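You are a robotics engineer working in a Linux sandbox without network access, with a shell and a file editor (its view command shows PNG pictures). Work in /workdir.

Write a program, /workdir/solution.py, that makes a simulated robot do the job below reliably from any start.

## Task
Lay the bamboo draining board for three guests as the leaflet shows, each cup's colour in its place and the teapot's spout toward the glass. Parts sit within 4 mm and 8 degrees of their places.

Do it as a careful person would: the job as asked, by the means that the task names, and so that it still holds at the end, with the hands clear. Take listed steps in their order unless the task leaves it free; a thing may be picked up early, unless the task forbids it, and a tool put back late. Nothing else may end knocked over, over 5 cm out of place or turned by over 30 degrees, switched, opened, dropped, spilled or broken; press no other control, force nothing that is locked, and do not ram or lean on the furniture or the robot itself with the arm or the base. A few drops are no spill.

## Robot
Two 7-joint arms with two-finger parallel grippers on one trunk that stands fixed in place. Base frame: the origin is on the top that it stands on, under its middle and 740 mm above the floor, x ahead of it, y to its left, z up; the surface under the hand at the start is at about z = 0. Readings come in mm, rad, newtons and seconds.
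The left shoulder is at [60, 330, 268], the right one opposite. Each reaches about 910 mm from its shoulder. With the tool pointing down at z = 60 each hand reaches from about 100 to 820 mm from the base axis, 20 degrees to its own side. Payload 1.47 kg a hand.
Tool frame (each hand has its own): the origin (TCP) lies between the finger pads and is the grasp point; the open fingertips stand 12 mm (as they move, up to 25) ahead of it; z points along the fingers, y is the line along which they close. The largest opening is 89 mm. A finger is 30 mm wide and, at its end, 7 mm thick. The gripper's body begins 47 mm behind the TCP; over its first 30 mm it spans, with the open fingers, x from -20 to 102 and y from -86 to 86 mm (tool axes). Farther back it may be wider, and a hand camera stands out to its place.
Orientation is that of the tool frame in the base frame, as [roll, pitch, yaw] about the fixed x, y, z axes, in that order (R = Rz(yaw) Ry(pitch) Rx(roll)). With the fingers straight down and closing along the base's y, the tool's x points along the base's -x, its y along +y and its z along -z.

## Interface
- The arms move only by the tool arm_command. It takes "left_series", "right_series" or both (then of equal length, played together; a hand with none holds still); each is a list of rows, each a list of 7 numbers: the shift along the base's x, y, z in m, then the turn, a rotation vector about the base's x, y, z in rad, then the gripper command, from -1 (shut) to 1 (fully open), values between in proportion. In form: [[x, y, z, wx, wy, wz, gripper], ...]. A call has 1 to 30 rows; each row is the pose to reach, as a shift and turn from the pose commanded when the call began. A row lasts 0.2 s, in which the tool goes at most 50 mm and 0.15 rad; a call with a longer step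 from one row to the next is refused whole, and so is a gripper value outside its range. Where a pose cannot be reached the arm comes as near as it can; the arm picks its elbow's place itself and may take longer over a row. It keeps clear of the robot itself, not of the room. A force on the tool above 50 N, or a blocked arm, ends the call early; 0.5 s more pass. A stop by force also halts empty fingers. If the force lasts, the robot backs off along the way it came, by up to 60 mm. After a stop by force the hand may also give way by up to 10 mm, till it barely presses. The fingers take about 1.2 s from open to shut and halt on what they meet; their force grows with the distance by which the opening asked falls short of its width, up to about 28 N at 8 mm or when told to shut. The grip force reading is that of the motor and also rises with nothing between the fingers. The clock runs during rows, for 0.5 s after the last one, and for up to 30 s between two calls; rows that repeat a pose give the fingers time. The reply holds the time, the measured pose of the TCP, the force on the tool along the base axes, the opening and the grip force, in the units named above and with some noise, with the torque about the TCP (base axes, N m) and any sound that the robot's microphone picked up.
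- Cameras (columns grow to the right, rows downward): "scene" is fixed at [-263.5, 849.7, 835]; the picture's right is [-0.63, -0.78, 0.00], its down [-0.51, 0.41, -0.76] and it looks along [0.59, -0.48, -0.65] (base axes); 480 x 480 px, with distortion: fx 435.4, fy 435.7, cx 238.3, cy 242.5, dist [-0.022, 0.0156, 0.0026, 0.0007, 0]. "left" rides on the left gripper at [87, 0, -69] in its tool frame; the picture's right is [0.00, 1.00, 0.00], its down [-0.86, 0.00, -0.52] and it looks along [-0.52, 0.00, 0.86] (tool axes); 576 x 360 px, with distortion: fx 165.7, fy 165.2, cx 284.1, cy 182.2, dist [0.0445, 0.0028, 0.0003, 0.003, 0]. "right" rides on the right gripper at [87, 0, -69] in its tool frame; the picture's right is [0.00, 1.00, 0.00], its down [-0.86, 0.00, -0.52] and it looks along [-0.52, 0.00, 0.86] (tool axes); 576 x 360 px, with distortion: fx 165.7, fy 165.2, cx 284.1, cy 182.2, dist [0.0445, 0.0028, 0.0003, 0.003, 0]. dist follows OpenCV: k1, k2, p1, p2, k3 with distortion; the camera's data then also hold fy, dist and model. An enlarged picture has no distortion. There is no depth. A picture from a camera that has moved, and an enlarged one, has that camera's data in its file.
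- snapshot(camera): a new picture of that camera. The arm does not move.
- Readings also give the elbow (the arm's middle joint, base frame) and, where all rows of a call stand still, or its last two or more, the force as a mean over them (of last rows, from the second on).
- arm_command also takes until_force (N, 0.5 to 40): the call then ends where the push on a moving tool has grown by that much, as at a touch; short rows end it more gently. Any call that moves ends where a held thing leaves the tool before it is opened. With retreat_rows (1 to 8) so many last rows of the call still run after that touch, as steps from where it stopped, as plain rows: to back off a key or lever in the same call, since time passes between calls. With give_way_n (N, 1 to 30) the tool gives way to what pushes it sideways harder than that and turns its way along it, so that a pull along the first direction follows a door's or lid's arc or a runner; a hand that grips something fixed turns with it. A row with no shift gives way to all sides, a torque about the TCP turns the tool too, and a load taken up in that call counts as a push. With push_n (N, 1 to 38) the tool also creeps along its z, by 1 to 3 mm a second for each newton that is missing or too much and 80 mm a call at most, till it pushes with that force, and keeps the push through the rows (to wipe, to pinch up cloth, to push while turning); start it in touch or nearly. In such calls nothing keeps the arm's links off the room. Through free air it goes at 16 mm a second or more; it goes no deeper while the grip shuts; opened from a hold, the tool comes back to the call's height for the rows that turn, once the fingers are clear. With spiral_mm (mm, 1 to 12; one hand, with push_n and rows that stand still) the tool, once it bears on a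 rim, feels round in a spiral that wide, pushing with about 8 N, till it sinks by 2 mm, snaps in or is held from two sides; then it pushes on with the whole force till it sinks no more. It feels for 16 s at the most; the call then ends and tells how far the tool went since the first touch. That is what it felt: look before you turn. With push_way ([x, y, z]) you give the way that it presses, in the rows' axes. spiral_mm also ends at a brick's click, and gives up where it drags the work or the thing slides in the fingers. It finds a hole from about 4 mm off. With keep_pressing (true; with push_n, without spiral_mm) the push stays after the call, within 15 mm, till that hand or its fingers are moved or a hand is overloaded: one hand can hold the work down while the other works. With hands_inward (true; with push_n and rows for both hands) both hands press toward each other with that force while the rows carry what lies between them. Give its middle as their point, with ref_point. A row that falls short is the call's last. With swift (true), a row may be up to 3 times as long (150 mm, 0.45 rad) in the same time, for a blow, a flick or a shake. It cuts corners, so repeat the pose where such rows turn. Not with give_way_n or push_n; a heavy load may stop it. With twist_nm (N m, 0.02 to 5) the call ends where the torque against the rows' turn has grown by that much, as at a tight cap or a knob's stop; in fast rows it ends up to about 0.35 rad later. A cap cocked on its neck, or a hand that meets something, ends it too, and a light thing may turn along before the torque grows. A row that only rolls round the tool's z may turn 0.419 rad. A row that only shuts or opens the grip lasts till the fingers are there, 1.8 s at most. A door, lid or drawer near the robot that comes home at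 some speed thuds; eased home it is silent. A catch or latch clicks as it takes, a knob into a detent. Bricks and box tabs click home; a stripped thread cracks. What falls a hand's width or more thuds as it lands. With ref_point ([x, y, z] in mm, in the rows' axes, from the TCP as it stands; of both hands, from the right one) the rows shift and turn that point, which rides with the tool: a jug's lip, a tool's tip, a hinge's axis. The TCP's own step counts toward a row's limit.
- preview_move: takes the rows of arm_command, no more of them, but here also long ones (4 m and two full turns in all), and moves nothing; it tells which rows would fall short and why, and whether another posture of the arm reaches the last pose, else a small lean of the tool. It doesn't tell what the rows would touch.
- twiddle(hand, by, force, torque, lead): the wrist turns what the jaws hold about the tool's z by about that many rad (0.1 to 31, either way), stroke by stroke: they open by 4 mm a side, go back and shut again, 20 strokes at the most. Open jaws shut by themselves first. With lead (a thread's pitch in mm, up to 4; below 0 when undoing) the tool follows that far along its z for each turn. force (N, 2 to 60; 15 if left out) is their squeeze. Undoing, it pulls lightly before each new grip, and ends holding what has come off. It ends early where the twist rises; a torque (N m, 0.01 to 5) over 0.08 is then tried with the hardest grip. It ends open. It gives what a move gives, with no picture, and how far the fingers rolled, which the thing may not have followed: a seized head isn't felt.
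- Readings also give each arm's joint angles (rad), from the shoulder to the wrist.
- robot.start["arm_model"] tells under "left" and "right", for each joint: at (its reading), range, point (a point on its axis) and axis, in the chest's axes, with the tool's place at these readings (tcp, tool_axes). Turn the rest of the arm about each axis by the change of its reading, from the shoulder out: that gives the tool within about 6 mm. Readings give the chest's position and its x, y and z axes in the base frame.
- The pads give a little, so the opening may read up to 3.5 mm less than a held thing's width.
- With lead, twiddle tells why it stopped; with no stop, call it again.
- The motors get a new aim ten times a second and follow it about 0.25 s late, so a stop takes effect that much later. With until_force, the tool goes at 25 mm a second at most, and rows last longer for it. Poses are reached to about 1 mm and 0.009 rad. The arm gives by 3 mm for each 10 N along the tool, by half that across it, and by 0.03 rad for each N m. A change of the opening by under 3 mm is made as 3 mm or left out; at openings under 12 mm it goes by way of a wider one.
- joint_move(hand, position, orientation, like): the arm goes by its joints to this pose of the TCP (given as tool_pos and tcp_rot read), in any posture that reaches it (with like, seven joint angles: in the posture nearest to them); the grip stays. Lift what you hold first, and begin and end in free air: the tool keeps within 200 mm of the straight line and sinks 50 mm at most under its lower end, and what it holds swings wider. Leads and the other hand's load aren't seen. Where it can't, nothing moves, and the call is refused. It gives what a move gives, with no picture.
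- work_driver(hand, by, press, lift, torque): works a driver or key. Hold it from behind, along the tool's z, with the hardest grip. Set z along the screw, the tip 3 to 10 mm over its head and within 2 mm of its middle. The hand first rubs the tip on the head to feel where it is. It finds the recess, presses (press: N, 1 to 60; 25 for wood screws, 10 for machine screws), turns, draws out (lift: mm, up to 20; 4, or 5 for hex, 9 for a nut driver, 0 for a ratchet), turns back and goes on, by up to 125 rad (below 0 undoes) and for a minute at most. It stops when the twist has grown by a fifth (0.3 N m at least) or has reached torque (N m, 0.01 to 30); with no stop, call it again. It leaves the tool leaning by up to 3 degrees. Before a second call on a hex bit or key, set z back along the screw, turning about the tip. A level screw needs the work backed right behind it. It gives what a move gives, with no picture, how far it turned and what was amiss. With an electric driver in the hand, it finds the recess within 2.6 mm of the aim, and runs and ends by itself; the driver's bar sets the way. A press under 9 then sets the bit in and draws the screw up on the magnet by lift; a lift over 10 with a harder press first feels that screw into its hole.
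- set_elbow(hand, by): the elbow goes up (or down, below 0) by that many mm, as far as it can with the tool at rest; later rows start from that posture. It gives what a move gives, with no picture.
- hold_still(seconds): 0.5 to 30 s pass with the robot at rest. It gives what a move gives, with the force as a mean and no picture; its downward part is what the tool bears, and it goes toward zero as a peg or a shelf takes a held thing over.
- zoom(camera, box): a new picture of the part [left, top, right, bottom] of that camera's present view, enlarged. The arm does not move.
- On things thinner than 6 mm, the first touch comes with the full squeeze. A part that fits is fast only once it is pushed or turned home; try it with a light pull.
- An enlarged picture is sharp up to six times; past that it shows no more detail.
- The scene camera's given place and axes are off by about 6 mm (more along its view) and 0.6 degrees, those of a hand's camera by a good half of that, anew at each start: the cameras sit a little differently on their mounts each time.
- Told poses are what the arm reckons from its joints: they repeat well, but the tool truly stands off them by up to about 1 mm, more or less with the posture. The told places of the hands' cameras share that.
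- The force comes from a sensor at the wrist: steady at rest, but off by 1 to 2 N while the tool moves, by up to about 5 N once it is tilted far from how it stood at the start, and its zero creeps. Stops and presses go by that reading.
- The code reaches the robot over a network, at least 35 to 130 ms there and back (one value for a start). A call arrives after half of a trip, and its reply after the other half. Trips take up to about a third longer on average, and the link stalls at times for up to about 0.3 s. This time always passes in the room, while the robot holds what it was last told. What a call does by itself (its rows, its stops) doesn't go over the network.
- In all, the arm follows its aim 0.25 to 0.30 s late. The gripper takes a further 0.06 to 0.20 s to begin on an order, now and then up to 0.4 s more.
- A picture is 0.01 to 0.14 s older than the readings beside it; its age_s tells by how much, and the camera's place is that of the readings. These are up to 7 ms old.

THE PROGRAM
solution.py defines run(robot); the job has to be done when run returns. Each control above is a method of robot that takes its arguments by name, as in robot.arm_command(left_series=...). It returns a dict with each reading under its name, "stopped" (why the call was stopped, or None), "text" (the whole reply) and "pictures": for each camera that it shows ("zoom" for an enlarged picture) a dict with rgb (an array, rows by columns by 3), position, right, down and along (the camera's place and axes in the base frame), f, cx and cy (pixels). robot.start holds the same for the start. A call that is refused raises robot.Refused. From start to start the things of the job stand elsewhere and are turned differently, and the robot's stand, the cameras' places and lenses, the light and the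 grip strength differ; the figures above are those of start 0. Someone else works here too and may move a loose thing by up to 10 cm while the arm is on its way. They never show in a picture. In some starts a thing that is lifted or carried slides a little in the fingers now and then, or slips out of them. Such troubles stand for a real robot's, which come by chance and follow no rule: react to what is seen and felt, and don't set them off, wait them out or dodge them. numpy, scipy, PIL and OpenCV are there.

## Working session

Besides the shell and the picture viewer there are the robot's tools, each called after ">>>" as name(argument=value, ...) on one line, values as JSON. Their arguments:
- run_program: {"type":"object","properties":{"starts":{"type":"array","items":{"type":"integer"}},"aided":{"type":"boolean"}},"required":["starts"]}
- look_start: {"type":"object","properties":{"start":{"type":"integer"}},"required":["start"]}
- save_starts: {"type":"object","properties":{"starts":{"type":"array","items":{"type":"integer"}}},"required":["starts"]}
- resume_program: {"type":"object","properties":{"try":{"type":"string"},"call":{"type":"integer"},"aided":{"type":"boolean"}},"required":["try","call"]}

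Start 0 reads:
time_s: 0.0
left_tool_pos: [419.1, 404.9, 348.0]
left_tcp_rot: [3.142, 0.0, 3.141]
left_wrist_force: [0.0, 0.0, 0.0]
left_ft_torque: [0.0, 0.0, 0.0]
left_grip_width: 88.8
left_grip_force: 0.1
left_joint angles: [-0.953, -0.468, 0.574, 2.059, 0.248, 1.485, 2.691]
left_elbow: [30.0, 237.9, 548.9]
right_tool_pos: [389.0, -43.1, 301.8]
right_tcp_rot: [-3.141, 0.0, -3.142]
right_wrist_force: [0.0, 0.0, 0.0]
right_ft_torque: [0.0, 0.0, 0.0]
right_grip_width: 88.8
right_grip_force: 0.1
right_joint angles: [0.627, -0.145, 0.084, 1.986, 0.012, 1.3, -2.435]
right_elbow: [65.1, -320.8, 565.9]
chest position: [0.1, -0.1, 268.0]
chest axes: [[1.0, 0.0, 0.0], [0.0, 1.0, 0.0], [0.0, 0.0, 1.0]]
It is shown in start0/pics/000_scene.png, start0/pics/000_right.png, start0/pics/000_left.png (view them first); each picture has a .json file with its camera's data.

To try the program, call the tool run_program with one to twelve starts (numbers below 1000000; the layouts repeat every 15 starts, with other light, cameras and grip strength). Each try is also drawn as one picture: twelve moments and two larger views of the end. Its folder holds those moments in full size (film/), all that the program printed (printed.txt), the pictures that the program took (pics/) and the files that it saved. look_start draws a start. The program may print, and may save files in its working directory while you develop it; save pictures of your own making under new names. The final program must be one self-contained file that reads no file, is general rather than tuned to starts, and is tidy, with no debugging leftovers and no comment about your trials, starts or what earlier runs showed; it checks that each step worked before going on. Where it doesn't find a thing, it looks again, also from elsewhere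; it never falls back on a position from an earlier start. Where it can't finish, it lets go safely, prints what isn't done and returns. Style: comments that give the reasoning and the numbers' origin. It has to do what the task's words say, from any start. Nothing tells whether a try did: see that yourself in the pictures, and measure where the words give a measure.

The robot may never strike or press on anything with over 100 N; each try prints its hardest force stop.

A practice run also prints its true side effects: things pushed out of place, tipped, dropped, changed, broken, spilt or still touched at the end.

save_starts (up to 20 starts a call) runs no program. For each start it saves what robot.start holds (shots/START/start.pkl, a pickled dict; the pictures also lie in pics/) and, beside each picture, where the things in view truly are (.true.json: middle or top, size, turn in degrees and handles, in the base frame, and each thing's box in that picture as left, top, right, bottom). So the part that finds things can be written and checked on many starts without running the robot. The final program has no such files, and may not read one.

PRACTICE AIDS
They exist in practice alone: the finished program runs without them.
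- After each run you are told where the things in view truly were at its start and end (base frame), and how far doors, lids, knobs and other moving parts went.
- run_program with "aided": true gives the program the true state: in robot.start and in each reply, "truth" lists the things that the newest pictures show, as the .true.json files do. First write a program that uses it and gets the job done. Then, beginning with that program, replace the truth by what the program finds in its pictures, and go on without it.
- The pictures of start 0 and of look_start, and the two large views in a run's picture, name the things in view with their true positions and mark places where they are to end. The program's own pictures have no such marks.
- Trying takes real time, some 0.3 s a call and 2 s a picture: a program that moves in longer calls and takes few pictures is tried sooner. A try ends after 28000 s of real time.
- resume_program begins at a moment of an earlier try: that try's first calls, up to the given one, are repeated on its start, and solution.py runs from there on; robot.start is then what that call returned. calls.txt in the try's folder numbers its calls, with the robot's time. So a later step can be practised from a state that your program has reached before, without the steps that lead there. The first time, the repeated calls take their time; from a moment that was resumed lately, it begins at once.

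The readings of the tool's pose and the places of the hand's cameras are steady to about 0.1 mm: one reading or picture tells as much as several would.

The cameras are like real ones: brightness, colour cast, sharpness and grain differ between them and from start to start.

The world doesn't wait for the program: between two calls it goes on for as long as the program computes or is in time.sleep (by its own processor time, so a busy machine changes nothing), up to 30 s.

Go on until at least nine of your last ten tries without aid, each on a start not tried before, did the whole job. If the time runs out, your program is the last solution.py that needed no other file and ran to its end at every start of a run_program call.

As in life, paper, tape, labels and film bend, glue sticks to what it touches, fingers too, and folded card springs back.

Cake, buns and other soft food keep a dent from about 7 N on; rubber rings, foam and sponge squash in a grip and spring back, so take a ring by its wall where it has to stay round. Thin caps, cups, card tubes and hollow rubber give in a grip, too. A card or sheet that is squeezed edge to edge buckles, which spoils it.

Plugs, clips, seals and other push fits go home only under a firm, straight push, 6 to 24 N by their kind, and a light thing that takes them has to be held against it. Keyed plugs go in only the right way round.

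```bash
cd /workdir; ls -laR . | head -50; cat start0/pics/*.json
```

```text
.:
total 16
drwxr-xr-x  4 agent agent 4096 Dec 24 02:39 .
drwxr-xr-x 22 root  root  4096 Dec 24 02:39 ..
drwxr-xr-x  2 agent agent 4096 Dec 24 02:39 pics
drwxr-xr-x  3 agent agent 4096 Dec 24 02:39 start0

./pics:
total 8
drwxr-xr-x 2 agent agent 4096 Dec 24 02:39 .
drwxr-xr-x 4 agent agent 4096 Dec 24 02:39 ..

./start0:
total 12
drwxr-xr-x 3 agent agent 4096 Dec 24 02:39 .
drwxr-xr-x 4 agent agent 4096 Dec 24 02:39 ..
drwxr-xr-x 2 agent agent 4096 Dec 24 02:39 pics

./start0/pics:
total 936
drwxr-xr-x 2 agent agent   4096 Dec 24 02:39 .
drwxr-xr-x 3 agent agent   4096 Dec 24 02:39 ..
-rw-r--r-- 1 agent agent    265 Jan  1  1970 000_left.json
-rw-r--r-- 1 agent agent 264204 Jan  1  1970 000_left.png
-rw-r--r-- 1 agent agent    268 Jan  1  1970 000_right.json
-rw-r--r-- 1 agent agent 332693 Jan  1  1970 000_right.png
-rw-r--r-- 1 agent agent    273 Jan  1  1970 000_scene.json
-rw-r--r-- 1 agent agent 335498 Jan  1  1970 000_scene.png
{"position": [331.8, 404.9, 417.2], "right": [-0.0006, 1.0, 0.0019], "down": [0.856, -0.0005, 0.517], "along": [0.517, 0.0019, -0.856], "f": 165.7, "cx": 284.1, "cy": 182.2, "fy": 165.2, "dist": [0.0445, 0.0028, 0.0003, 0.003, 0], "model": "radial", "age_s": 0.079}{"position": [302.5, -43.1, 370.2], "right": [-0.0013, 1.0, 0.0019], "down": [0.8559, 0.0001, 0.5171], "along": [0.5171, 0.0023, -0.8559], "f": 165.7, "cx": 284.1, "cy": 182.2, "fy": 165.2, "dist": [0.0445, 0.0028, 0.0003, 0.003, 0], "model": "radial", "age_s": 0.088}{"position": [-263.5, 849.7, 835.0], "right": [-0.6263, -0.7796, 0.0], "down": [-0.5059, 0.4064, -0.7608], "along": [0.5931, -0.4765, -0.649], "f": 435.4, "cx": 238.3, "cy": 242.5, "fy": 435.7, "dist": [-0.022, 0.0156, 0.0026, 0.0007, 0], "model":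 "radial", "age_s": 0.102}
```

View /workdir/start0/pics/000_scene.png

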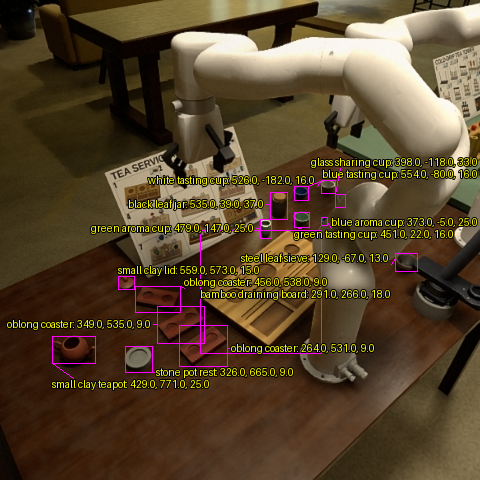

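View /workdir/start0/pics/000_right.png

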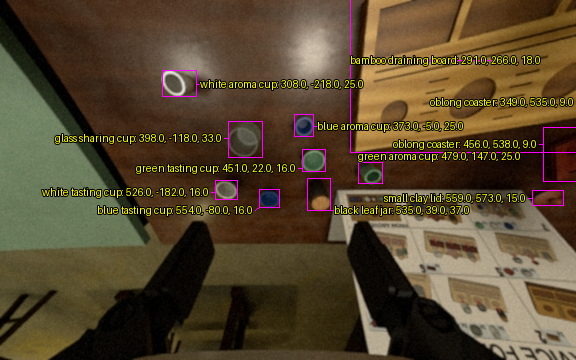

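View /workdir/start0/pics/000_left.png

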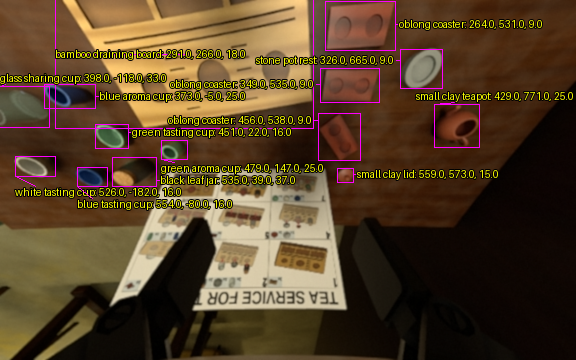

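>>> save_starts(starts=[0,1,2,3,4,5,6,7,8,9,10,11,12,13,14])

```text
shots/0: start.pkl, pics/000_scene.true.json, pics/000_right.true.json, pics/000_left.true.json
shots/1: start.pkl, pics/000_scene.true.json, pics/000_right.true.json, pics/000_left.true.json
shots/2: start.pkl, pics/000_scene.true.json, pics/000_right.true.json, pics/000_left.true.json
shots/3: start.pkl, pics/000_scene.true.json, pics/000_right.true.json, pics/000_left.true.json
shots/4: start.pkl, pics/000_scene.true.json, pics/000_right.true.json, pics/000_left.true.json
shots/5: start.pkl, pics/000_scene.true.json, pics/000_right.true.json, pics/000_left.true.json
shots/6: start.pkl, pics/000_scene.true.json, pics/000_right.true.json, pics/000_left.true.json
shots/7: start.pkl, pics/000_scene.true.json, pics/000_right.true.json, pics/000_left.true.json
shots/8: start.pkl, pics/000_scene.true.json, pics/000_right.true.json, pics/000_left.true.json
shots/9: start.pkl, pics/000_scene.true.json, pics/000_right.true.json, pics/000_left.true.json
shots/10: start.pkl, pics/000_scene.true.json, pics/000_right.true.json, pics/000_left.true.json
shots/11: start.pkl, pics/000_scene.true.json, pics/000_right.true.json, pics/000_left.true.json
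shots/12: start.pkl, pics/000_scene.true.json, pics/000_right.true.json, pics/000_left.true.json
shots/13: start.pkl, pics/000_scene.true.json, pics/000_right.true.json, pics/000_left.true.json
shots/14: start.pkl, pics/000_scene.true.json, pics/000_right.true.json, pics/000_left.true.json
```

>>> look_start(start=1)

```text
time_s: 0.0
left_tool_pos: [437.4, 150.6, 280.0]
left_tcp_rot: [3.138, 0.002, 3.135]
left_wrist_force: [0.0, 0.0, 0.0]
left_ft_torque: [0.0, 0.0, 0.0]
left_grip_width: 88.7
left_grip_force: 0.1
left_joint angles: [0.695, -0.208, -0.227, 2.107, -0.054, 1.237, -2.658]
left_elbow: [60.0, 346.0, 565.1]
right_tool_pos: [347.4, -181.3, 346.7]
right_tcp_rot: [-3.141, 0.0, 3.14]
right_wrist_force: [0.0, 0.0, 0.0]
right_ft_torque: [0.0, 0.0, 0.0]
right_grip_width: 88.7
right_grip_force: 0.2
right_joint angles: [1.084, -0.593, -0.431, 2.178, -0.236, 1.513, -2.409]
right_elbow: [21.0, -450.2, 537.9]
chest position: [-0.0, 0.1, 268.0]
chest axes: [[1.0, -0.0002, 0.0], [0.0002, 1.0, 0.0], [0.0, 0.0, 1.0]]
pictures: runs/002_start1/pics/000_scene.png, runs/002_start1/pics/000_right.png, runs/002_start1/pics/000_left.png
```

```bash
nproc; free -g; python3 -c "
import numpy, scipy, cv2, PIL, sys; print(sys.version, numpy.__version__, scipy.__version__, cv2.__version__, PIL.__version__)"; pip list 2>/dev/null; which gcc g++ cc
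```

```text
2
               total        used        free      shared  buff/cache   available
Mem:               3           0           3           0           0           3
Swap:              0           0           0
3.13.15 (main, Aug  5 2026, 12:25:43) [GCC 15.3.0] 2.3.5 1.16.1 4.12.0 12.3.0which: no gcc in (/usr/local/sbin:/usr/local/bin:/usr/sbin:/usr/bin:/sbin:/bin)
which: no g++ in (/usr/local/sbin:/usr/local/bin:/usr/sbin:/usr/bin:/sbin:/bin)
which: no cc in (/usr/local/sbin:/usr/local/bin:/usr/sbin:/usr/bin:/sbin:/bin)
```

```bash
cd /workdir; cat shots/0/pics/000_scene.true.json; echo; ls shots/0 shots/0/pics; python3 -c "
import pickle
s=pickle.load(open('shots/0/start.pkl','rb'))
for k,v in s.items():
    if k=='pictures':
        for c,p in v.items(): print(c,{a:(b.shape if a=='rgb' else b) for a,b in p.items()})
    else: print(k,repr(v))
"
```

```text
{"time_s": 0.0, "things": [{"name": "bamboo draining board", "centre": [291.0, 266.0, 18.0], "size": [360.0, 220.0, 35.0], "yaw": -81.0, "tilt": 0, "foot_top_z": [0.0, 35.0], "box": [200, 230, 321, 353]}, {"name": "oblong coaster", "centre": [264.0, 531.0, 9.0], "size": [100.0, 52.0, 17.0], "yaw": 92.0, "tilt": 0, "foot_top_z": [0.0, 17.0], "box": [179, 325, 227, 366]}, {"name": "green aroma cup", "centre": [479.0, 147.0, 25.0], "size": [33.0, 33.0, 50.0], "yaw": 91.0, "tilt": 0, "foot_top_z": [0.0, 50.0], "box": [260, 219, 271, 238]}, {"name": "green tasting cup", "centre": [451.0, 22.0, 16.0], "size": [49.0, 49.0, 31.0], "yaw": -96.0, "tilt": 0, "foot_top_z": [0.0, 31.0], "box": [294, 212, 309, 227]}, {"name": "oblong coaster", "centre": [349.0, 535.0, 9.0], "size": [100.0, 52.0, 17.0], "yaw": -91.0, "tilt": 0, "foot_top_z": [0.0, 17.0], "box": [157, 306, 204, 343]}, {"name": "white aroma cup", "centre":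 [308.0, -218.0, 25.0], "size": [33.0, 33.0, 50.0], "yaw": 62.0, "tilt": 0, "foot_top_z": [0.0, 50.0]}, {"name": "white tasting cup", "centre": [526.0, -182.0, 16.0], "size": [49.0, 49.0, 31.0], "yaw": 118.0, "tilt": 0, "foot_top_z": [0.0, 31.0], "box": [321, 180, 335, 193]}, {"name": "oblong coaster", "centre": [456.0, 538.0, 9.0], "size": [100.0, 52.0, 17.0], "yaw": -142.0, "tilt": 0, "foot_top_z": [0.0, 17.0], "box": [135, 286, 180, 312]}, {"name": "blue aroma cup", "centre": [373.0, -5.0, 25.0], "size": [33.0, 33.0, 50.0], "yaw": -133.0, "tilt": 0, "foot_top_z": [0.0, 50.0], "box": [321, 217, 327, 225]}, {"name": "blue tasting cup", "centre": [554.0, -80.0, 16.0], "size": [49.0, 49.0, 31.0], "yaw": -118.0, "tilt": 0, "foot_top_z": [0.0, 31.0], "box": [294, 186, 308, 200]}, {"name": "stone pot rest", "centre": [326.0, 665.0, 9.0], "size": [58.0, 58.0, 18.0], "yaw": 91.0, "tilt": 0, "foot_top_z": [0.0, 18.0], "box": [125, 346, 152, 372]}, {"name": "small clay teapot", "centre": [429.0, 771.0, 25.0], "size": [111.0, 58.0, 50.0], "yaw": -140.0, "tilt": 0, "foot_top_z": [0.0, 50.0], "box": [52, 336, 95, 363]}, {"name": "small clay lid", "centre": [559.0, 573.0, 15.0], "size": [42.0, 42.0, 29.0], "yaw": -71.0, "tilt": 0, "foot_top_z": [0.0, 29.0], "box": [118, 276, 134, 289]}, {"name": "glass sharing cup", "centre": [398.0, -118.0, 33.0], "size": [58.0, 58.0, 66.0], "yaw": 122.0, "tilt": 0, "foot_top_z": [0.0, 66.0], "box": [335, 194, 345, 207]}, {"name": "steel leaf sieve", "centre": [129.0, -67.0, 13.0], "size": [59.0, 59.0, 26.0], "yaw": -58.0, "tilt": 0, "foot_top_z": [0.0, 26.0], "box": [395, 253, 417, 271]}, {"name": "black leaf jar", "centre": [535.0, 39.0, 37.0], "size": [52.0, 52.0, 73.0], "yaw": -3.0, "tilt": 0, "foot_top_z": [0.0, 73.0], "box": [270, 192, 287, 219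]}]}
shots/0:
pics
start.pkl

shots/0/pics:
000_left.json
000_left.png
000_left.true.json
000_right.json
000_right.png
000_right.true.json
000_scene.json
000_scene.png
000_scene.true.json
stopped None
text 'time_s: 0.0\nleft_tool_pos: [419.1, 404.9, 348.0]\nleft_tcp_rot: [3.142, 0.0, 3.141]\nleft_wrist_force: [0.0, 0.0, 0.0]\nleft_ft_torque: [0.0, 0.0, 0.0]\nleft_grip_width: 88.8\nleft_grip_force: 0.1\nleft_joint angles: [-0.953, -0.468, 0.574, 2.059, 0.248, 1.485, 2.691]\nleft_elbow: [30.0, 237.9, 548.9]\nright_tool_pos: [389.0, -43.1, 301.8]\nright_tcp_rot: [-3.141, 0.0, -3.142]\nright_wrist_force: [0.0, 0.0, 0.0]\nright_ft_torque: [0.0, 0.0, 0.0]\nright_grip_width: 88.8\nright_grip_force: 0.1\nright_joint angles: [0.627, -0.145, 0.084, 1.986, 0.012, 1.3, -2.435]\nright_elbow: [65.1, -320.8, 565.9]\nchest position: [0.1, -0.1, 268.0]\nchest axes: [[1.0, 0.0, 0.0], [0.0, 1.0, 0.0], [0.0, 0.0, 1.0]]'
time_s 0.0
left_tool_pos [419.1, 404.9, 348.0]
left_tcp_rot [3.142, 0.0, 3.141]
left_wrist_force [0.0, 0.0, 0.0]
left_ft_torque [0.0, 0.0, 0.0]
left_grip_width 88.8
left_grip_force 0.1
left_joint angles [-0.953, -0.468, 0.574, 2.059, 0.248, 1.485, 2.691]
left_elbow [30.0, 237.9, 548.9]
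right_tool_pos [389.0, -43.1, 301.8]
right_tcp_rot [-3.141, 0.0, -3.142]
right_wrist_force [0.0, 0.0, 0.0]
right_ft_torque [0.0, 0.0, 0.0]
right_grip_width 88.8
right_grip_force 0.1
right_joint angles [0.627, -0.145, 0.084, 1.986, 0.012, 1.3, -2.435]
right_elbow [65.1, -320.8, 565.9]
chest position [0.1, -0.1, 268.0]
chest axes [[1.0, 0.0, 0.0], [0.0, 1.0, 0.0], [0.0, 0.0, 1.0]]
scene {'position': array([-263.5,  849.7,  835. ]), 'right': array([-0.6263, -0.7796,  0.    ]), 'down': array([-0.5059,  0.4064, -0.7608]), 'along': array([ 0.5931, -0.4765, -0.649 ]), 'f': 435.4, 'cx': 238.3, 'cy': 242.5, 'fy': 435.7, 'dist': array([-0.022 ,  0.0156,  0.0026,  0.0007,  0.    ]), 'model': 'radial', 'age_s': 0.102, 'rgb': (480, 480, 3)}
right {'position': array([302.5, -43.1, 370.2]), 'right': array([-0.0013,  1.    ,  0.0019]), 'down': array([8.559e-01, 1.000e-04, 5.171e-01]), 'along': array([ 0.5171,  0.0023, -0.8559]), 'f': 165.7, 'cx': 284.1, 'cy': 182.2, 'fy': 165.2, 'dist': array([0.0445, 0.0028, 0.0003, 0.003 , 0.    ]), 'model': 'radial', 'age_s': 0.088, 'rgb': (360, 576, 3)}
left {'position': array([331.8, 404.9, 417.2]), 'right': array([-6.0e-04,  1.0e+00,  1.9e-03]), 'down': array([ 8.56e-01, -5.00e-04,  5.17e-01]), 'along': array([ 0.517 ,  0.0019, -0.856 ]), 'f': 165.7, 'cx': 284.1, 'cy': 182.2, 'fy': 165.2, 'dist': array([0.0445, 0.0028, 0.0003, 0.003 , 0.    ]), 'model': 'radial', 'age_s': 0.079, 'rgb': (360, 576, 3)}
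arm_model {'left': {'at': [-0.9526, -0.46757, 0.57491, 2.06019, 0.24836, 1.48493, 2.69147], 'range': [[-3.05433, 3.05433], [-2.02458, 2.05949], [-3.05433, 3.05433], [-0.05236, 3.15905], [-3.05433, 3.05433], [-1.65806, 3.10669], [-3.05433, 3.05433]], 'point': [[60.0, 330.0, 0.0], [60.0, 330.0, 0.0], [-16.6, 222.4, 261.6], [29.5, 237.9, 281.4], [350.9, 371.9, 326.9], [350.9, 371.9, 326.9], [419.3, 405.0, 229.9]], 'axis': [[0.0, 0.0, -1.0], [-0.8149, 0.5796, 0.0], [0.2613, 0.3673, -0.8926], [-0.4026, 0.8819, 0.2451], [-0.8971, -0.4334, 0.0857], [-0.435, 0.9005, 0.0002], [0.0001, -0.0002, 1.0]], 'slides': [False, False, False, False, False, False, False], 'tcp': [419.3, 405.0, 80.1], 'tool_axes': [[-1.0, 0.0001, 0.0001], [0.0001, 1.0, 0.0002], [-0.0001, 0.0002, -1.0]]}, 'right': {'at': [0.6271, -0.14451, 0.08378, 1.98584, 0.01222, 1.29957, -2.43543], 'range': [[-3.05433, 3.05433], [-2.02458, 2.05949], [-3.05433, 3.05433], [-0.05236, 3.15905], [-3.05433, 3.05433], [-1.65806, 3.10669], [-3.05433, 3.05433]], 'point': [[60.0, -330.0, 0.0], [60.0, -330.0, 0.0], [25.8, -354.7, 290.0], [65.2, -320.8, 297.5], [331.3, -92.4, 280.5], [331.3, -92.4, 280.5], [389.2, -43.1, 183.5]], 'axis': [[0.0, 0.0, 1.0], [-0.5868, 0.8098, 0.0], [-0.1166, -0.0845, 0.9896], [-0.6517, 0.7584, -0.012], [0.7328, 0.6255, -0.2678], [-0.6493, 0.7606, -0.0003], [0.0002, -0.0002, -1.0]], 'slides': [False, False, False, False, False, False, False], 'tcp': [389.2, -43.1, 33.7], 'tool_axes': [[-1.0, -0.0005, -0.0002], [-0.0005, 1.0, -0.0002], [0.0002, -0.0002, -1.0]]}}
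```

```bash
cd /workdir; python3 -c "
from PIL import Image
for g in range(3):
  W=Image.new('RGB',(480*3+0,480*2))
  for i in range(5):
    W.paste(Image.open(f'shots/{g*5+i}/pics/000_scene.png'),((i%3)*480,(i//3)*480))
  W.save(f'pics/scenes{g}.png')
"
```

```text
(no output)
```

View /workdir/pics/scenes0.png

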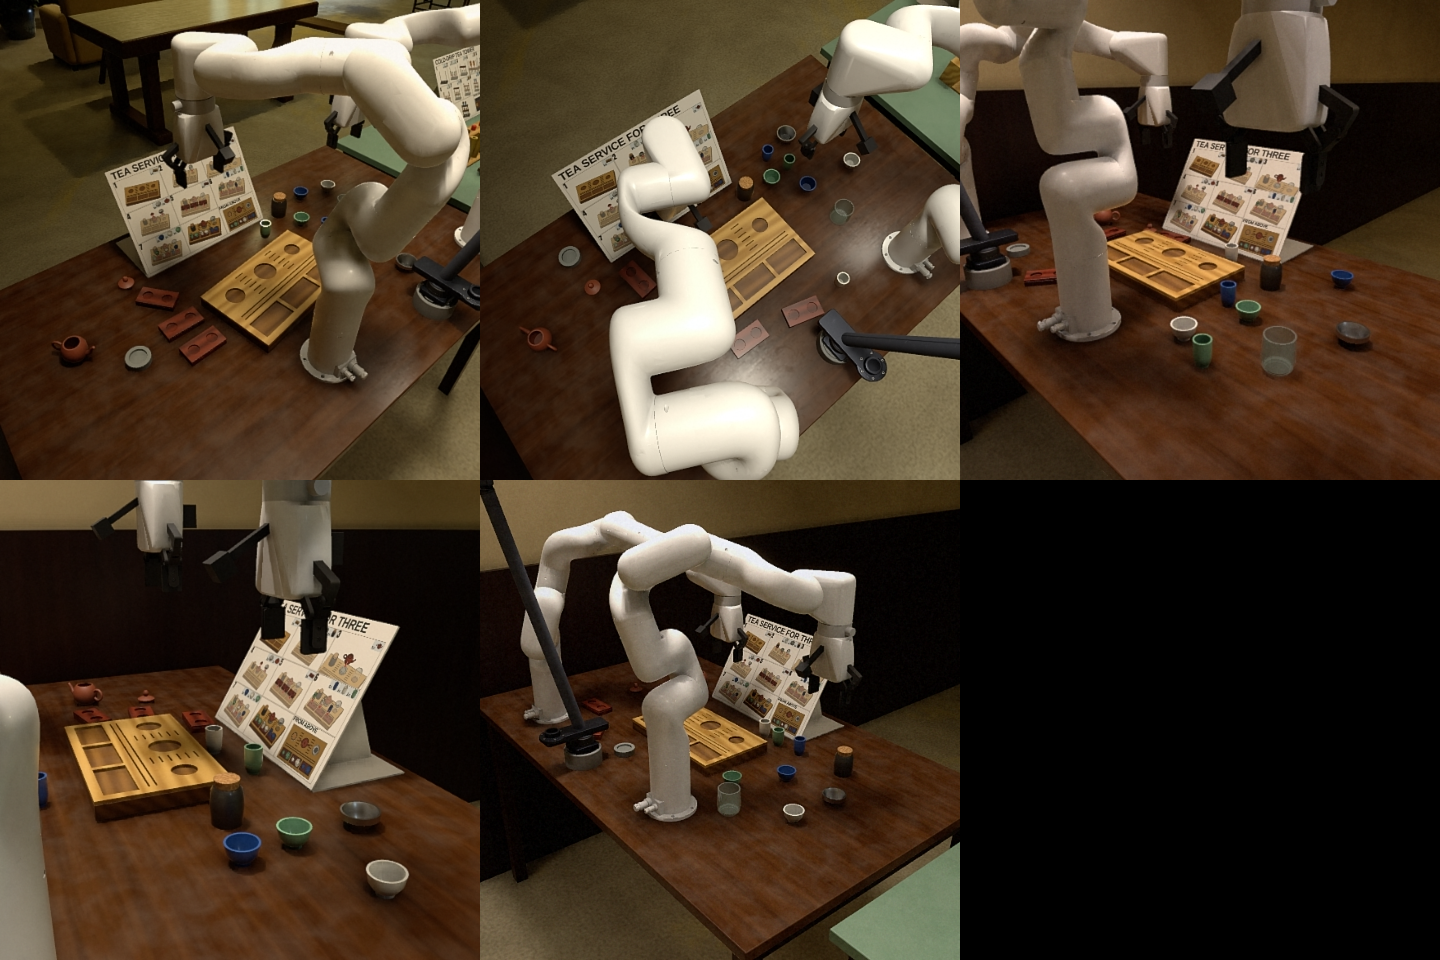

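View /workdir/pics/scenes1.png

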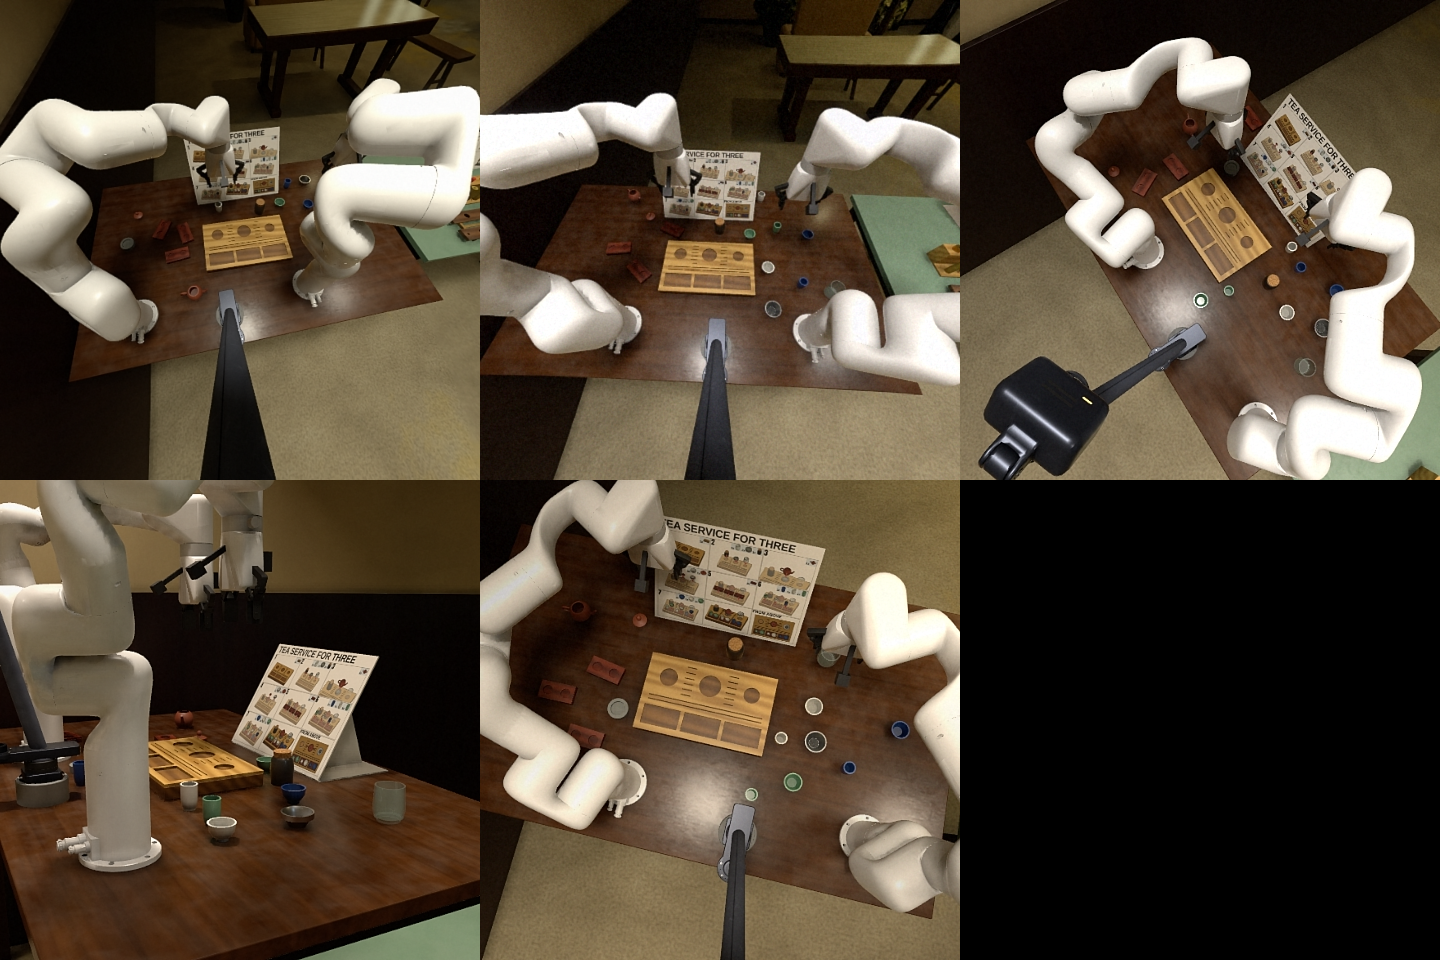

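View /workdir/pics/scenes2.png

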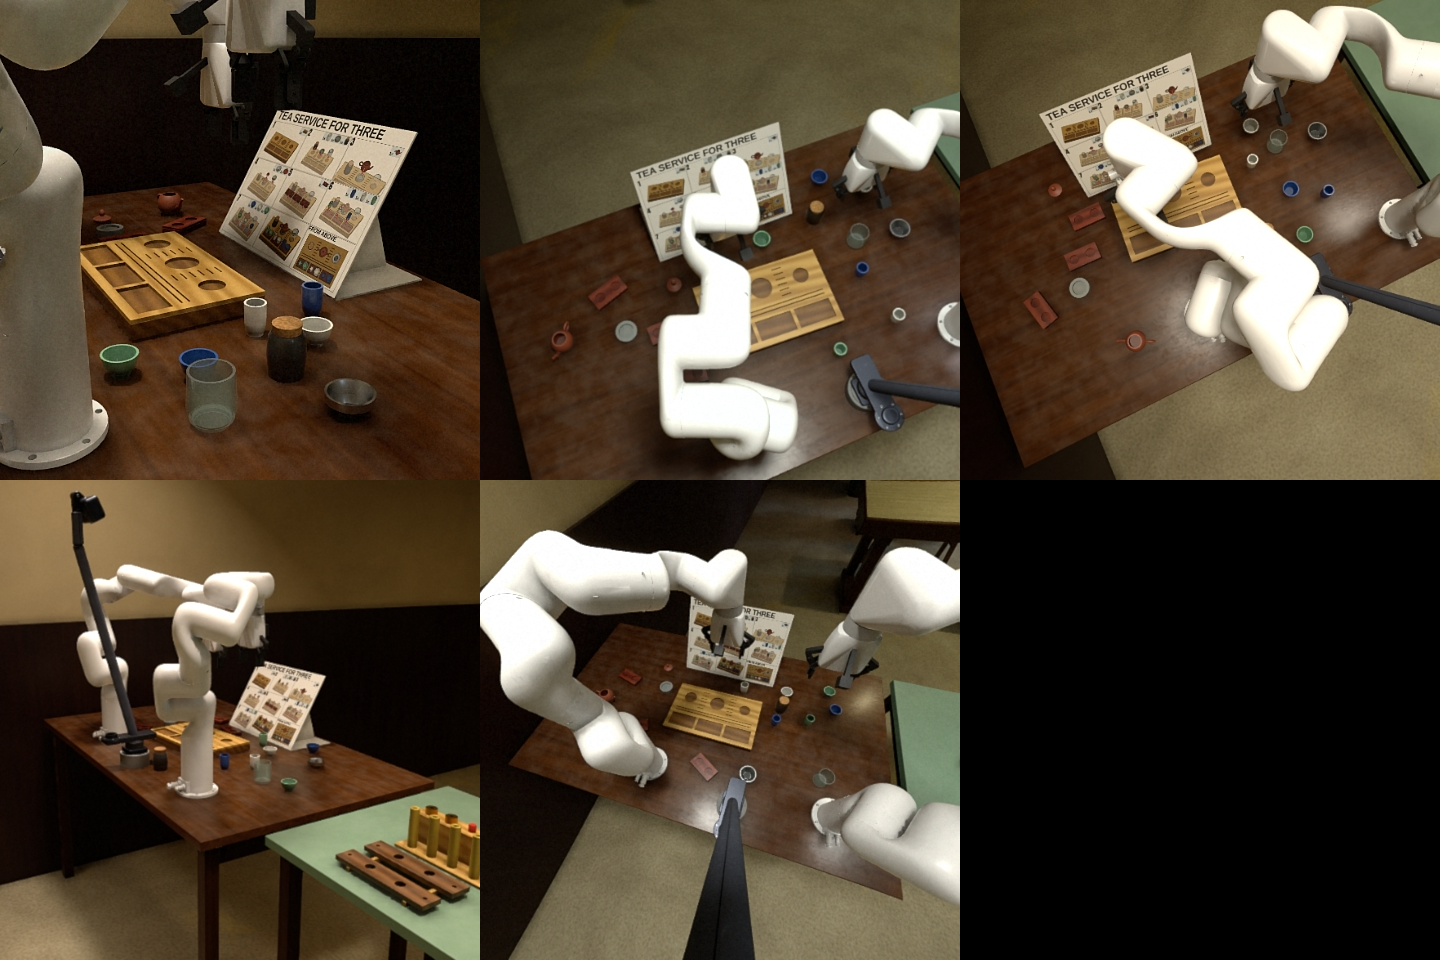

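```bash
cd /workdir; cat > tab.py <<'E'
import json,pickle,numpy as np
for s in range(15):
    th={}
    for c in ['scene','left','right']:
        for t in json.load(open(f'shots/{s}/pics/000_{c}.true.json'))['things']:
            th[(t['name'],tuple(t['centre']))]=t
    st=pickle.load(open(f'shots/{s}/start.pkl','rb'))
    print('==',s,len(th),st['left_tool_pos'],st['right_tool_pos'],np.round(st['left_tcp_rot'],2),np.round(st['right_tcp_rot'],2), st['pictures']['left']['f'],st['pictures']['right']['f'],st['pictures']['left']['rgb'].shape,st['pictures']['scene']['rgb'].shape)
    print('   ',st['left_joint angles'],st['right_joint angles'], st['arm_model']['left']['point'][0])
    print('   '+'; '.join(f"{t['name'].replace(' cup','').replace('small clay ','').replace('oblong ','')} {t['centre'][0]:.0f},{t['centre'][1]:.0f},{t['yaw']:.0f}" for k,t in sorted(th.items())))
    if s==0: sz={t['name']:t['size'] for t in th.values()}
    for t in th.values():
        if sz.get(t['name'])!=t['size']: print('   SIZE',t['name'],t['size'])
        if set(t)-{'name','centre','size','yaw','tilt','foot_top_z','box'}: print(t)
E
python3 tab.py
```

```text
== 0 16 [419.1, 404.9, 348.0] [389.0, -43.1, 301.8] [3.14 0.   3.14] [-3.14  0.   -3.14] 165.7 165.7 (360, 576, 3) (480, 480, 3)
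    [-0.953, -0.468, 0.574, 2.059, 0.248, 1.485, 2.691] [0.627, -0.145, 0.084, 1.986, 0.012, 1.3, -2.435] [60.0, 330.0, 0.0]
   bamboo draining board 291,266,-81; black leaf jar 535,39,-3; blue aroma 373,-5,-133; blue tasting 554,-80,-118; glass sharing 398,-118,122; green aroma 479,147,91; green tasting 451,22,-96; coaster 264,531,92; coaster 349,535,-91; coaster 456,538,-142; lid 559,573,-71; teapot 429,771,-140; steel leaf sieve 129,-67,-58; stone pot rest 326,665,91; white aroma 308,-218,62; white tasting 526,-182,118
== 1 16 [437.4, 150.6, 280.0] [347.4, -181.3, 346.7] [3.14 0.   3.14] [-3.14  0.    3.14] 165.7 165.7 (360, 576, 3) (480, 480, 3)
    [0.695, -0.208, -0.227, 2.107, -0.054, 1.237, -2.658] [1.084, -0.593, -0.431, 2.178, -0.236, 1.513, -2.409] [60.0, 330.0, 0.0]
   bamboo draining board 320,60,-90; black leaf jar 480,-100,171; blue aroma 535,-233,-10; blue tasting 382,-257,94; glass sharing 253,-264,-45; green aroma 471,-262,25; green tasting 466,-190,1; coaster 117,9,73; coaster 153,167,-94; coaster 460,295,-174; lid 519,403,-159; teapot 480,579,22; steel leaf sieve 555,-331,-170; stone pot rest 629,405,-143; white aroma 112,-123,53; white tasting 359,-417,-54
== 2 16 [502.7, -22.9, 275.4] [68.7, -730.5, 357.7] [3.14 0.   3.14] [ 3.14  0.   -3.14] 165.7 165.7 (360, 576, 3) (480, 480, 3)
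    [0.513, 0.314, 0.194, 1.51, -0.061, 1.325, -2.429] [-1.531, -0.258, -0.016, 1.939, -0.003, 1.463, 1.595] [60.0, 330.0, 0.0]
   bamboo draining board 320,-240,-90; black leaf jar 441,-486,12; blue aroma 308,-473,104; blue tasting 558,-599,-178; glass sharing 205,-671,107; green aroma 126,-575,70; green tasting 292,-540,109; coaster 99,-95,-33; coaster 361,44,5; coaster 478,-110,102; lid 479,-9,-156; teapot 427,159,132; steel leaf sieve 366,-722,163; stone pot rest 121,114,151; white aroma 479,-336,3; white tasting 159,-497,-11
== 3 16 [365.5, 139.4, 332.8] [422.2, -189.5, 293.3] [3.14 0.   3.14] [3.14 0.   3.14] 165.7 165.7 (360, 576, 3) (480, 480, 3)
    [1.072, -0.447, -0.405, 2.133, -0.173, 1.426, -2.416] [1.414, -0.506, -0.85, 2.147, -0.382, 1.361, -2.428] [60.0, 330.0, 0.0]
   bamboo draining board 318,170,-92; black leaf jar 382,-84,-77; blue aroma 133,88,-32; blue tasting 357,-192,-30; glass sharing 99,-21,-99; green aroma 496,63,-171; green tasting 439,-182,-72; leaflet 644,160,-90; coaster 289,463,-79; coaster 394,432,-98; coaster 498,347,83; lid 442,567,-145; teapot 301,606,127; steel leaf sieve 555,-173,-114; white aroma 469,183,-16; white tasting 485,-322,175
   SIZE leaflet [420.0, 193.0, 265.0]
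== 4 16 [458.9, -52.1, 227.8] [398.4, -501.8, 264.4] [ 3.14 -0.   -3.14] [3.14 0.   3.14] 165.7 165.7 (360, 576, 3) (480, 480, 3)
    [0.565, 0.284, 0.227, 1.688, -0.068, 1.178, -2.33] [-1.222, -0.421, 0.649, 2.257, 0.265, 1.237, 2.438] [60.0, 330.0, 0.0]
   bamboo draining board 320,-90,-90; black leaf jar 508,-479,14; blue aroma 493,-332,-152; blue tasting 366,-411,-163; glass sharing 157,-432,90; green aroma 485,-256,-134; green tasting 238,-346,-160; coaster 112,142,-130; coaster 196,287,96; coaster 434,194,-114; lid 374,334,-125; teapot 576,241,68; steel leaf sieve 384,-559,57; stone pot rest 113,-25,-5; white aroma 493,-190,-146; white tasting 251,-553,-7
== 5 16 [460.0, -54.6, 228.0] [408.0, -494.5, 252.8] [-3.14  0.   -3.14] [-3.14  0.   -3.14] 165.7 165.7 (360, 576, 3) (480, 480, 3)
    [0.653, 0.286, 0.129, 1.679, -0.04, 1.176, -2.347] [-1.274, -0.415, 0.73, 2.267, 0.293, 1.208, 2.447] [60.0, 330.0, 0.0]
   bamboo draining board 288,-120,-92; black leaf jar 454,-224,153; blue aroma 580,-402,106; blue tasting 435,-464,15; glass sharing 334,-613,2; green tasting 470,-329,-157; leaflet 644,-140,-90; coaster 287,181,-84; coaster 391,142,-166; coaster 429,244,-24; lid 537,361,-7; teapot 107,120,-92; steel leaf sieve 595,-507,89; stone pot rest 383,398,152; white aroma 495,-31,65; white tasting 276,-434,-9
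   SIZE leaflet [420.0, 193.0, 265.0]
== 6 16 [437.7, 150.0, 284.5] [394.9, -240.9, 283.6] [-3.14  0.    3.14] [ 3.14  0.   -3.14] 165.7 165.7 (360, 576, 3) (480, 480, 3)
    [0.698, -0.208, -0.23, 2.093, -0.049, 1.251, -2.655] [1.311, -0.709, -0.796, 2.283, -0.49, 1.421, -2.41] [60.0, 330.0, 0.0]
   bamboo draining board 288,43,-90; black leaf jar 484,6,84; blue aroma 231,-319,-164; blue tasting 465,-387,-102; glass sharing 207,-434,1; green aroma 493,-251,-164; green tasting 455,-128,113; leaflet 644,60,-90; coaster 265,322,49; coaster 365,434,-82; coaster 473,221,67; lid 547,338,111; teapot 662,440,-129; steel leaf sieve 131,-200,62; white aroma 682,-194,83; white tasting 294,-195,-144
   SIZE leaflet [420.0, 193.0, 265.0]
== 7 16 [389.2, 383.9, 341.1] [461.9, 37.8, 341.2] [-3.14  0.    3.14] [-3.14  0.   -3.14] 165.7 165.7 (360, 576, 3) (480, 480, 3)
    [1.307, -1.037, -0.822, 2.11, -0.707, 1.815, -2.539] [0.674, 0.241, 0.082, 1.417, -0.023, 1.484, -2.386] [60.0, 330.0, 0.0]
   bamboo draining board 316,276,-90; black leaf jar 352,1,119; blue aroma 463,-14,-111; blue tasting 519,-147,-67; glass sharing 280,-273,-43; green aroma 216,55,-41; green tasting 124,81,-159; coaster 191,553,-152; coaster 320,543,-86; coaster 676,559,90; lid 120,655,-146; teapot 454,649,-113; steel leaf sieve 408,-215,-22; stone pot rest 491,425,-79; white aroma 482,59,-45; white tasting 337,-109,42
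== 8 16 [377.8, 101.1, 329.8] [353.2, -169.6, 356.5] [-3.14  0.    3.14] [-3.14  0.   -3.14] 165.7 165.7 (360, 576, 3) (480, 480, 3)
    [0.764, -0.298, -0.119, 2.053, -0.035, 1.386, -2.487] [1.101, -0.548, -0.433, 2.122, -0.222, 1.527, -2.405] [60.0, 330.0, 0.0]
   bamboo draining board 320,60,-90; black leaf jar 475,-120,-102; blue aroma 90,65,-74; blue tasting 430,-238,-124; glass sharing 529,-399,-26; green aroma 239,-278,160; green tasting 489,-30,-81; coaster 146,506,-79; coaster 288,331,-73; coaster 381,324,-97; lid 478,331,121; teapot 506,514,-119; steel leaf sieve 372,-345,-150; stone pot rest 116,169,-147; white aroma 236,-183,-69; white tasting 226,-346,86
== 9 16 [565.7, 330.2, 254.3] [446.0, -122.8, 279.0] [-3.14  0.   -3.14] [3.14 0.   3.14] 165.7 165.7 (360, 576, 3) (480, 480, 3)
    [1.925, -0.864, -1.442, 1.778, -0.855, 1.532, -2.546] [0.738, -0.138, -0.232, 2.039, -0.033, 1.237, -2.621] [60.0, 330.0, 0.0]
   bamboo draining board 320,160,-90; black leaf jar 491,116,99; blue aroma 231,-251,-144; blue tasting 367,-374,110; glass sharing 530,-144,-176; green aroma 105,-13,22; green tasting 162,-116,-67; coaster 154,467,-94; coaster 262,581,-89; coaster 354,463,-100; lid 524,410,95; teapot 506,581,-87; steel leaf sieve 283,-155,87; stone pot rest 253,398,-180; white aroma 268,-59,-18; white tasting 378,-132,13
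== 10 15 [462.6, 20.5, 253.1] [336.6, -317.9, 348.0] [ 3.14  0.   -3.14] [ 3.14 -0.01 -3.14] 165.7 165.7 (360, 576, 3) (480, 480, 3)
    [0.421, 0.113, 0.248, 1.834, -0.03, 1.196, -2.464] [1.134, -0.953, -0.614, 2.241, -0.489, 1.735, -2.482] [60.0, 330.0, 0.0]
   bamboo draining board 320,10,-90; black leaf jar 355,-347,72; blue aroma 486,-217,154; blue tasting 251,-306,-128; glass sharing 224,-397,-18; green tasting 168,-247,-80; leaflet 646,19,-90; coaster 345,250,178; coaster 500,299,31; lid 355,445,59; teapot 519,430,-78; steel leaf sieve 373,-453,8; stone pot rest 339,334,-92; white aroma 377,-230,111; white tasting 434,-298,-171
   SIZE leaflet [420.0, 193.0, 265.0]
== 11 16 [411.1, 212.2, 322.5] [437.2, -152.5, 256.4] [-3.14  0.   -3.14] [-3.14  0.    3.14] 165.7 165.7 (360, 576, 3) (480, 480, 3)
    [0.654, -0.387, -0.272, 2.136, -0.101, 1.381, -2.721] [1.456, -0.332, -0.911, 2.157, -0.281, 1.208, -2.466] [60.0, 330.0, 0.0]
   bamboo draining board 306,141,-93; black leaf jar 510,-104,81; blue aroma 298,-145,179; blue tasting 621,-174,9; glass sharing 394,-183,58; green aroma 117,17,-176; green tasting 494,74,106; coaster 211,410,-98; coaster 347,420,91; coaster 512,538,109; lid 465,357,-90; teapot 421,693,146; steel leaf sieve 375,-316,-139; stone pot rest 384,524,14; white aroma 142,-171,-18; white tasting 542,-286,33
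== 12 16 [357.8, 342.3, 328.9] [462.5, -8.5, 276.6] [-3.14  0.    3.14] [-3.14  0.   -3.14] 165.7 165.7 (360, 576, 3) (480, 480, 3)
    [-0.771, -0.735, 0.494, 2.286, 0.325, 1.531, 2.735] [0.511, 0.129, 0.175, 1.747, -0.024, 1.269, -2.45] [60.0, 330.0, 0.0]
   bamboo draining board 380,271,-95; black leaf jar 197,69,164; blue aroma 228,-160,105; blue tasting 284,-66,73; glass sharing 436,-97,-167; green aroma 165,235,27; green tasting 141,-36,102; coaster 277,757,15; coaster 370,587,89; coaster 477,529,90; lid 600,586,37; teapot 77,540,63; steel leaf sieve 418,-235,-119; stone pot rest 287,630,54; white aroma 413,1,-26; white tasting 521,-51,-107
== 13 16 [376.1, 107.6, 302.2] [331.2, -208.2, 358.3] [-3.14 -0.   -3.14] [-3.14 -0.   -3.13] 165.7 165.7 (360, 576, 3) (480, 480, 3)
    [1.038, -0.337, -0.367, 2.143, -0.12, 1.319, -2.417] [1.047, -0.681, -0.41, 2.196, -0.255, 1.588, -2.429] [60.0, 330.0, 0.0]
   bamboo draining board 294,96,-83; black leaf jar 51,-92,152; blue aroma 236,-200,-38; blue tasting 603,-211,51; glass sharing 274,-367,-139; green aroma 495,-50,140; green tasting 300,-470,31; coaster 186,392,-41; coaster 483,161,-97; coaster 522,343,108; lid 480,522,19; teapot 364,515,-112; steel leaf sieve 511,-342,142; stone pot rest 333,399,-165; white aroma 318,-258,8; white tasting 443,-168,-112
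== 14 16 [439.2, 145.4, 263.6] [355.7, -163.3, 333.2] [ 3.14 -0.   -3.14] [3.14 0.   3.14] 165.7 165.7 (360, 576, 3) (480, 480, 3)
    [0.695, -0.185, -0.225, 2.131, -0.044, 1.194, -2.651] [1.035, -0.524, -0.394, 2.183, -0.194, 1.449, -2.429] [60.0, 330.0, 0.0]
   bamboo draining board 320,160,-90; black leaf jar 439,-101,-108; blue aroma 361,-88,-83; blue tasting 487,-322,-78; glass sharing 176,-285,103; green aroma 401,-217,-175; green tasting 576,-292,120; coaster 103,132,-121; coaster 179,453,-61; coaster 412,599,75; lid 517,453,3; teapot 276,639,-95; steel leaf sieve 120,-30,97; stone pot rest 403,412,48; white aroma 489,72,-9; white tasting 520,-112,90
```

```bash
cd /workdir; cat > solution.py <<'E'
import numpy as np
from PIL import Image
def run(robot):
    p=robot.start['pictures']['scene']
    r=robot.zoom(camera='scene',box=[160,30,360,170])
    print(r['text']); print({k:v for k,v in r['pictures']['zoom'].items() if k!='rgb'}, r['pictures']['zoom']['rgb'].shape)
    r=robot.zoom(camera='scene',box=[255,120,335,170])
    print(r['text'])
    r=robot.zoom(camera='left',box=[100,150,400,330])
    print(r['text']);print({k:v for k,v in r['pictures']['zoom'].items() if k!='rgb'}, r['pictures']['zoom']['rgb'].shape)
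    r=robot.snapshot(camera='left')
    print(r['text'], r.keys())
E
```

```text
(no output)
```

>>> run_program(starts=[9])

```text
start 9: the program ran to its end; ended at 0 s after 4 calls; force stops 0; side effects: none; picture: runs/003_start9/film.png
truly, at the start (base frame, mm): bamboo draining board middle [320.0, 160.0, 18.0], turned -90.0 degrees; oblong coaster middle [154.0, 467.0, 9.0], turned -94.0 degrees; green aroma cup middle [105.0, -13.0, 25.0], turned 22.0 degrees; green tasting cup middle [162.0, -116.0, 16.0], turned -67.0 degrees; oblong coaster middle [262.0, 581.0, 9.0], turned -89.0 degrees; white aroma cup middle [268.0, -59.0, 25.0], turned -18.0 degrees; white tasting cup middle [378.0, -132.0, 16.0], turned 13.0 degrees; oblong coaster middle [354.0, 463.0, 9.0], turned -100.0 degrees; blue aroma cup middle [231.0, -251.0, 25.0], turned -144.0 degrees; blue tasting cup middle [367.0, -374.0, 16.0], turned 110.0 degrees; stone pot rest middle [253.0, 398.0, 9.0], turned -180.0 degrees; small clay teapot middle [506.0, 581.0, 25.0], turned -87.0 degrees; small clay lid middle [524.0, 410.0, 15.0], turned 95.0 degrees; glass sharing cup middle [530.0, -144.0, 33.0], turned -176.0 degrees; steel leaf sieve middle [283.0, -155.0, 13.0], turned 87.0 degrees; black leaf jar middle [491.0, 116.0, 37.0], turned 99.0 degrees
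truly, at the end (base frame, mm): bamboo draining board middle [320.0, 160.0, 18.0], turned -90.0 degrees; oblong coaster middle [154.0, 467.0, 9.0], turned -94.0 degrees; green aroma cup middle [105.0, -13.0, 25.0], turned 22.0 degrees; green tasting cup middle [162.0, -116.0, 16.0], turned -67.0 degrees; oblong coaster middle [262.0, 581.0, 9.0], turned -89.0 degrees; white aroma cup middle [268.0, -59.0, 25.0], turned -18.0 degrees; white tasting cup middle [378.0, -132.0, 16.0], turned 13.0 degrees; oblong coaster middle [354.0, 463.0, 9.0], turned -100.0 degrees; blue aroma cup middle [231.0, -251.0, 25.0], turned -144.0 degrees; blue tasting cup middle [367.0, -374.0, 16.0], turned 110.0 degrees; stone pot rest middle [253.0, 398.0, 9.0], turned -180.0 degrees; small clay teapot middle [506.0, 581.0, 25.0], turned -87.0 degrees; small clay lid middle [524.0, 410.0, 15.0], turned 95.0 degrees; glass sharing cup middle [530.0, -144.0, 33.0], turned -176.0 degrees; steel leaf sieve middle [283.0, -155.0, 13.0], turned 87.0 degrees; black leaf jar middle [491.0, 116.0, 37.0], turned 99.0 degrees
2.38 times; it has an f, cx and cy of its own
{'position': array([  55.9,   56.7, 1203.1]), 'right': array([ 0.2277, -0.9737,  0.    ]), 'down': array([-0.9577, -0.224 , -0.1809]), 'along': array([ 0.1761,  0.0412, -0.9835]), 'f': 1034.8, 'cx': 188.0, 'cy': 581.4, 'age_s': 0.071} (480, 480, 3)
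5.98 times; it has an f, cx and cy of its own
2.00 times; it has an f, cx and cy of its own
{'position': array([479.7, 329.4, 323.5]), 'right': array([-0.0021,  1.    , -0.    ]), 'down': array([0.8546, 0.0018, 0.5193]), 'along': array([ 0.5193,  0.0011, -0.8546]), 'f': 330.6, 'cx': 351.1, 'cy': 68.5, 'age_s': 0.036} (358, 576, 3)
taken dict_keys(['stopped', 'text', 'taken', 'pictures'])
```

```bash
cd /workdir; ls -R runs/003_start9; cat runs/003_start9/calls.txt
```

```text
runs/003_start9:
calls.txt
film
film.png
pics
printed.txt
solution.py

runs/003_start9/film:
00_0s.png
01_0s.png
02_0s.png
03_0s.png
04_0s.png
05_0s.png
06_0s.png
07_0s.png
08_0s.png
09_0s.png
10_0s.png
11_0s.png

runs/003_start9/pics:
000_left.json
000_left.png
000_right.json
000_right.png
000_scene.json
000_scene.png
001_zoom.json
001_zoom.png
002_zoom.json
002_zoom.png
003_zoom.json
003_zoom.png
004_left.json
004_left.png
1 0.1 s zoom
2 0.1 s zoom
3 0.2 s zoom
4 0.3 s snapshot
```

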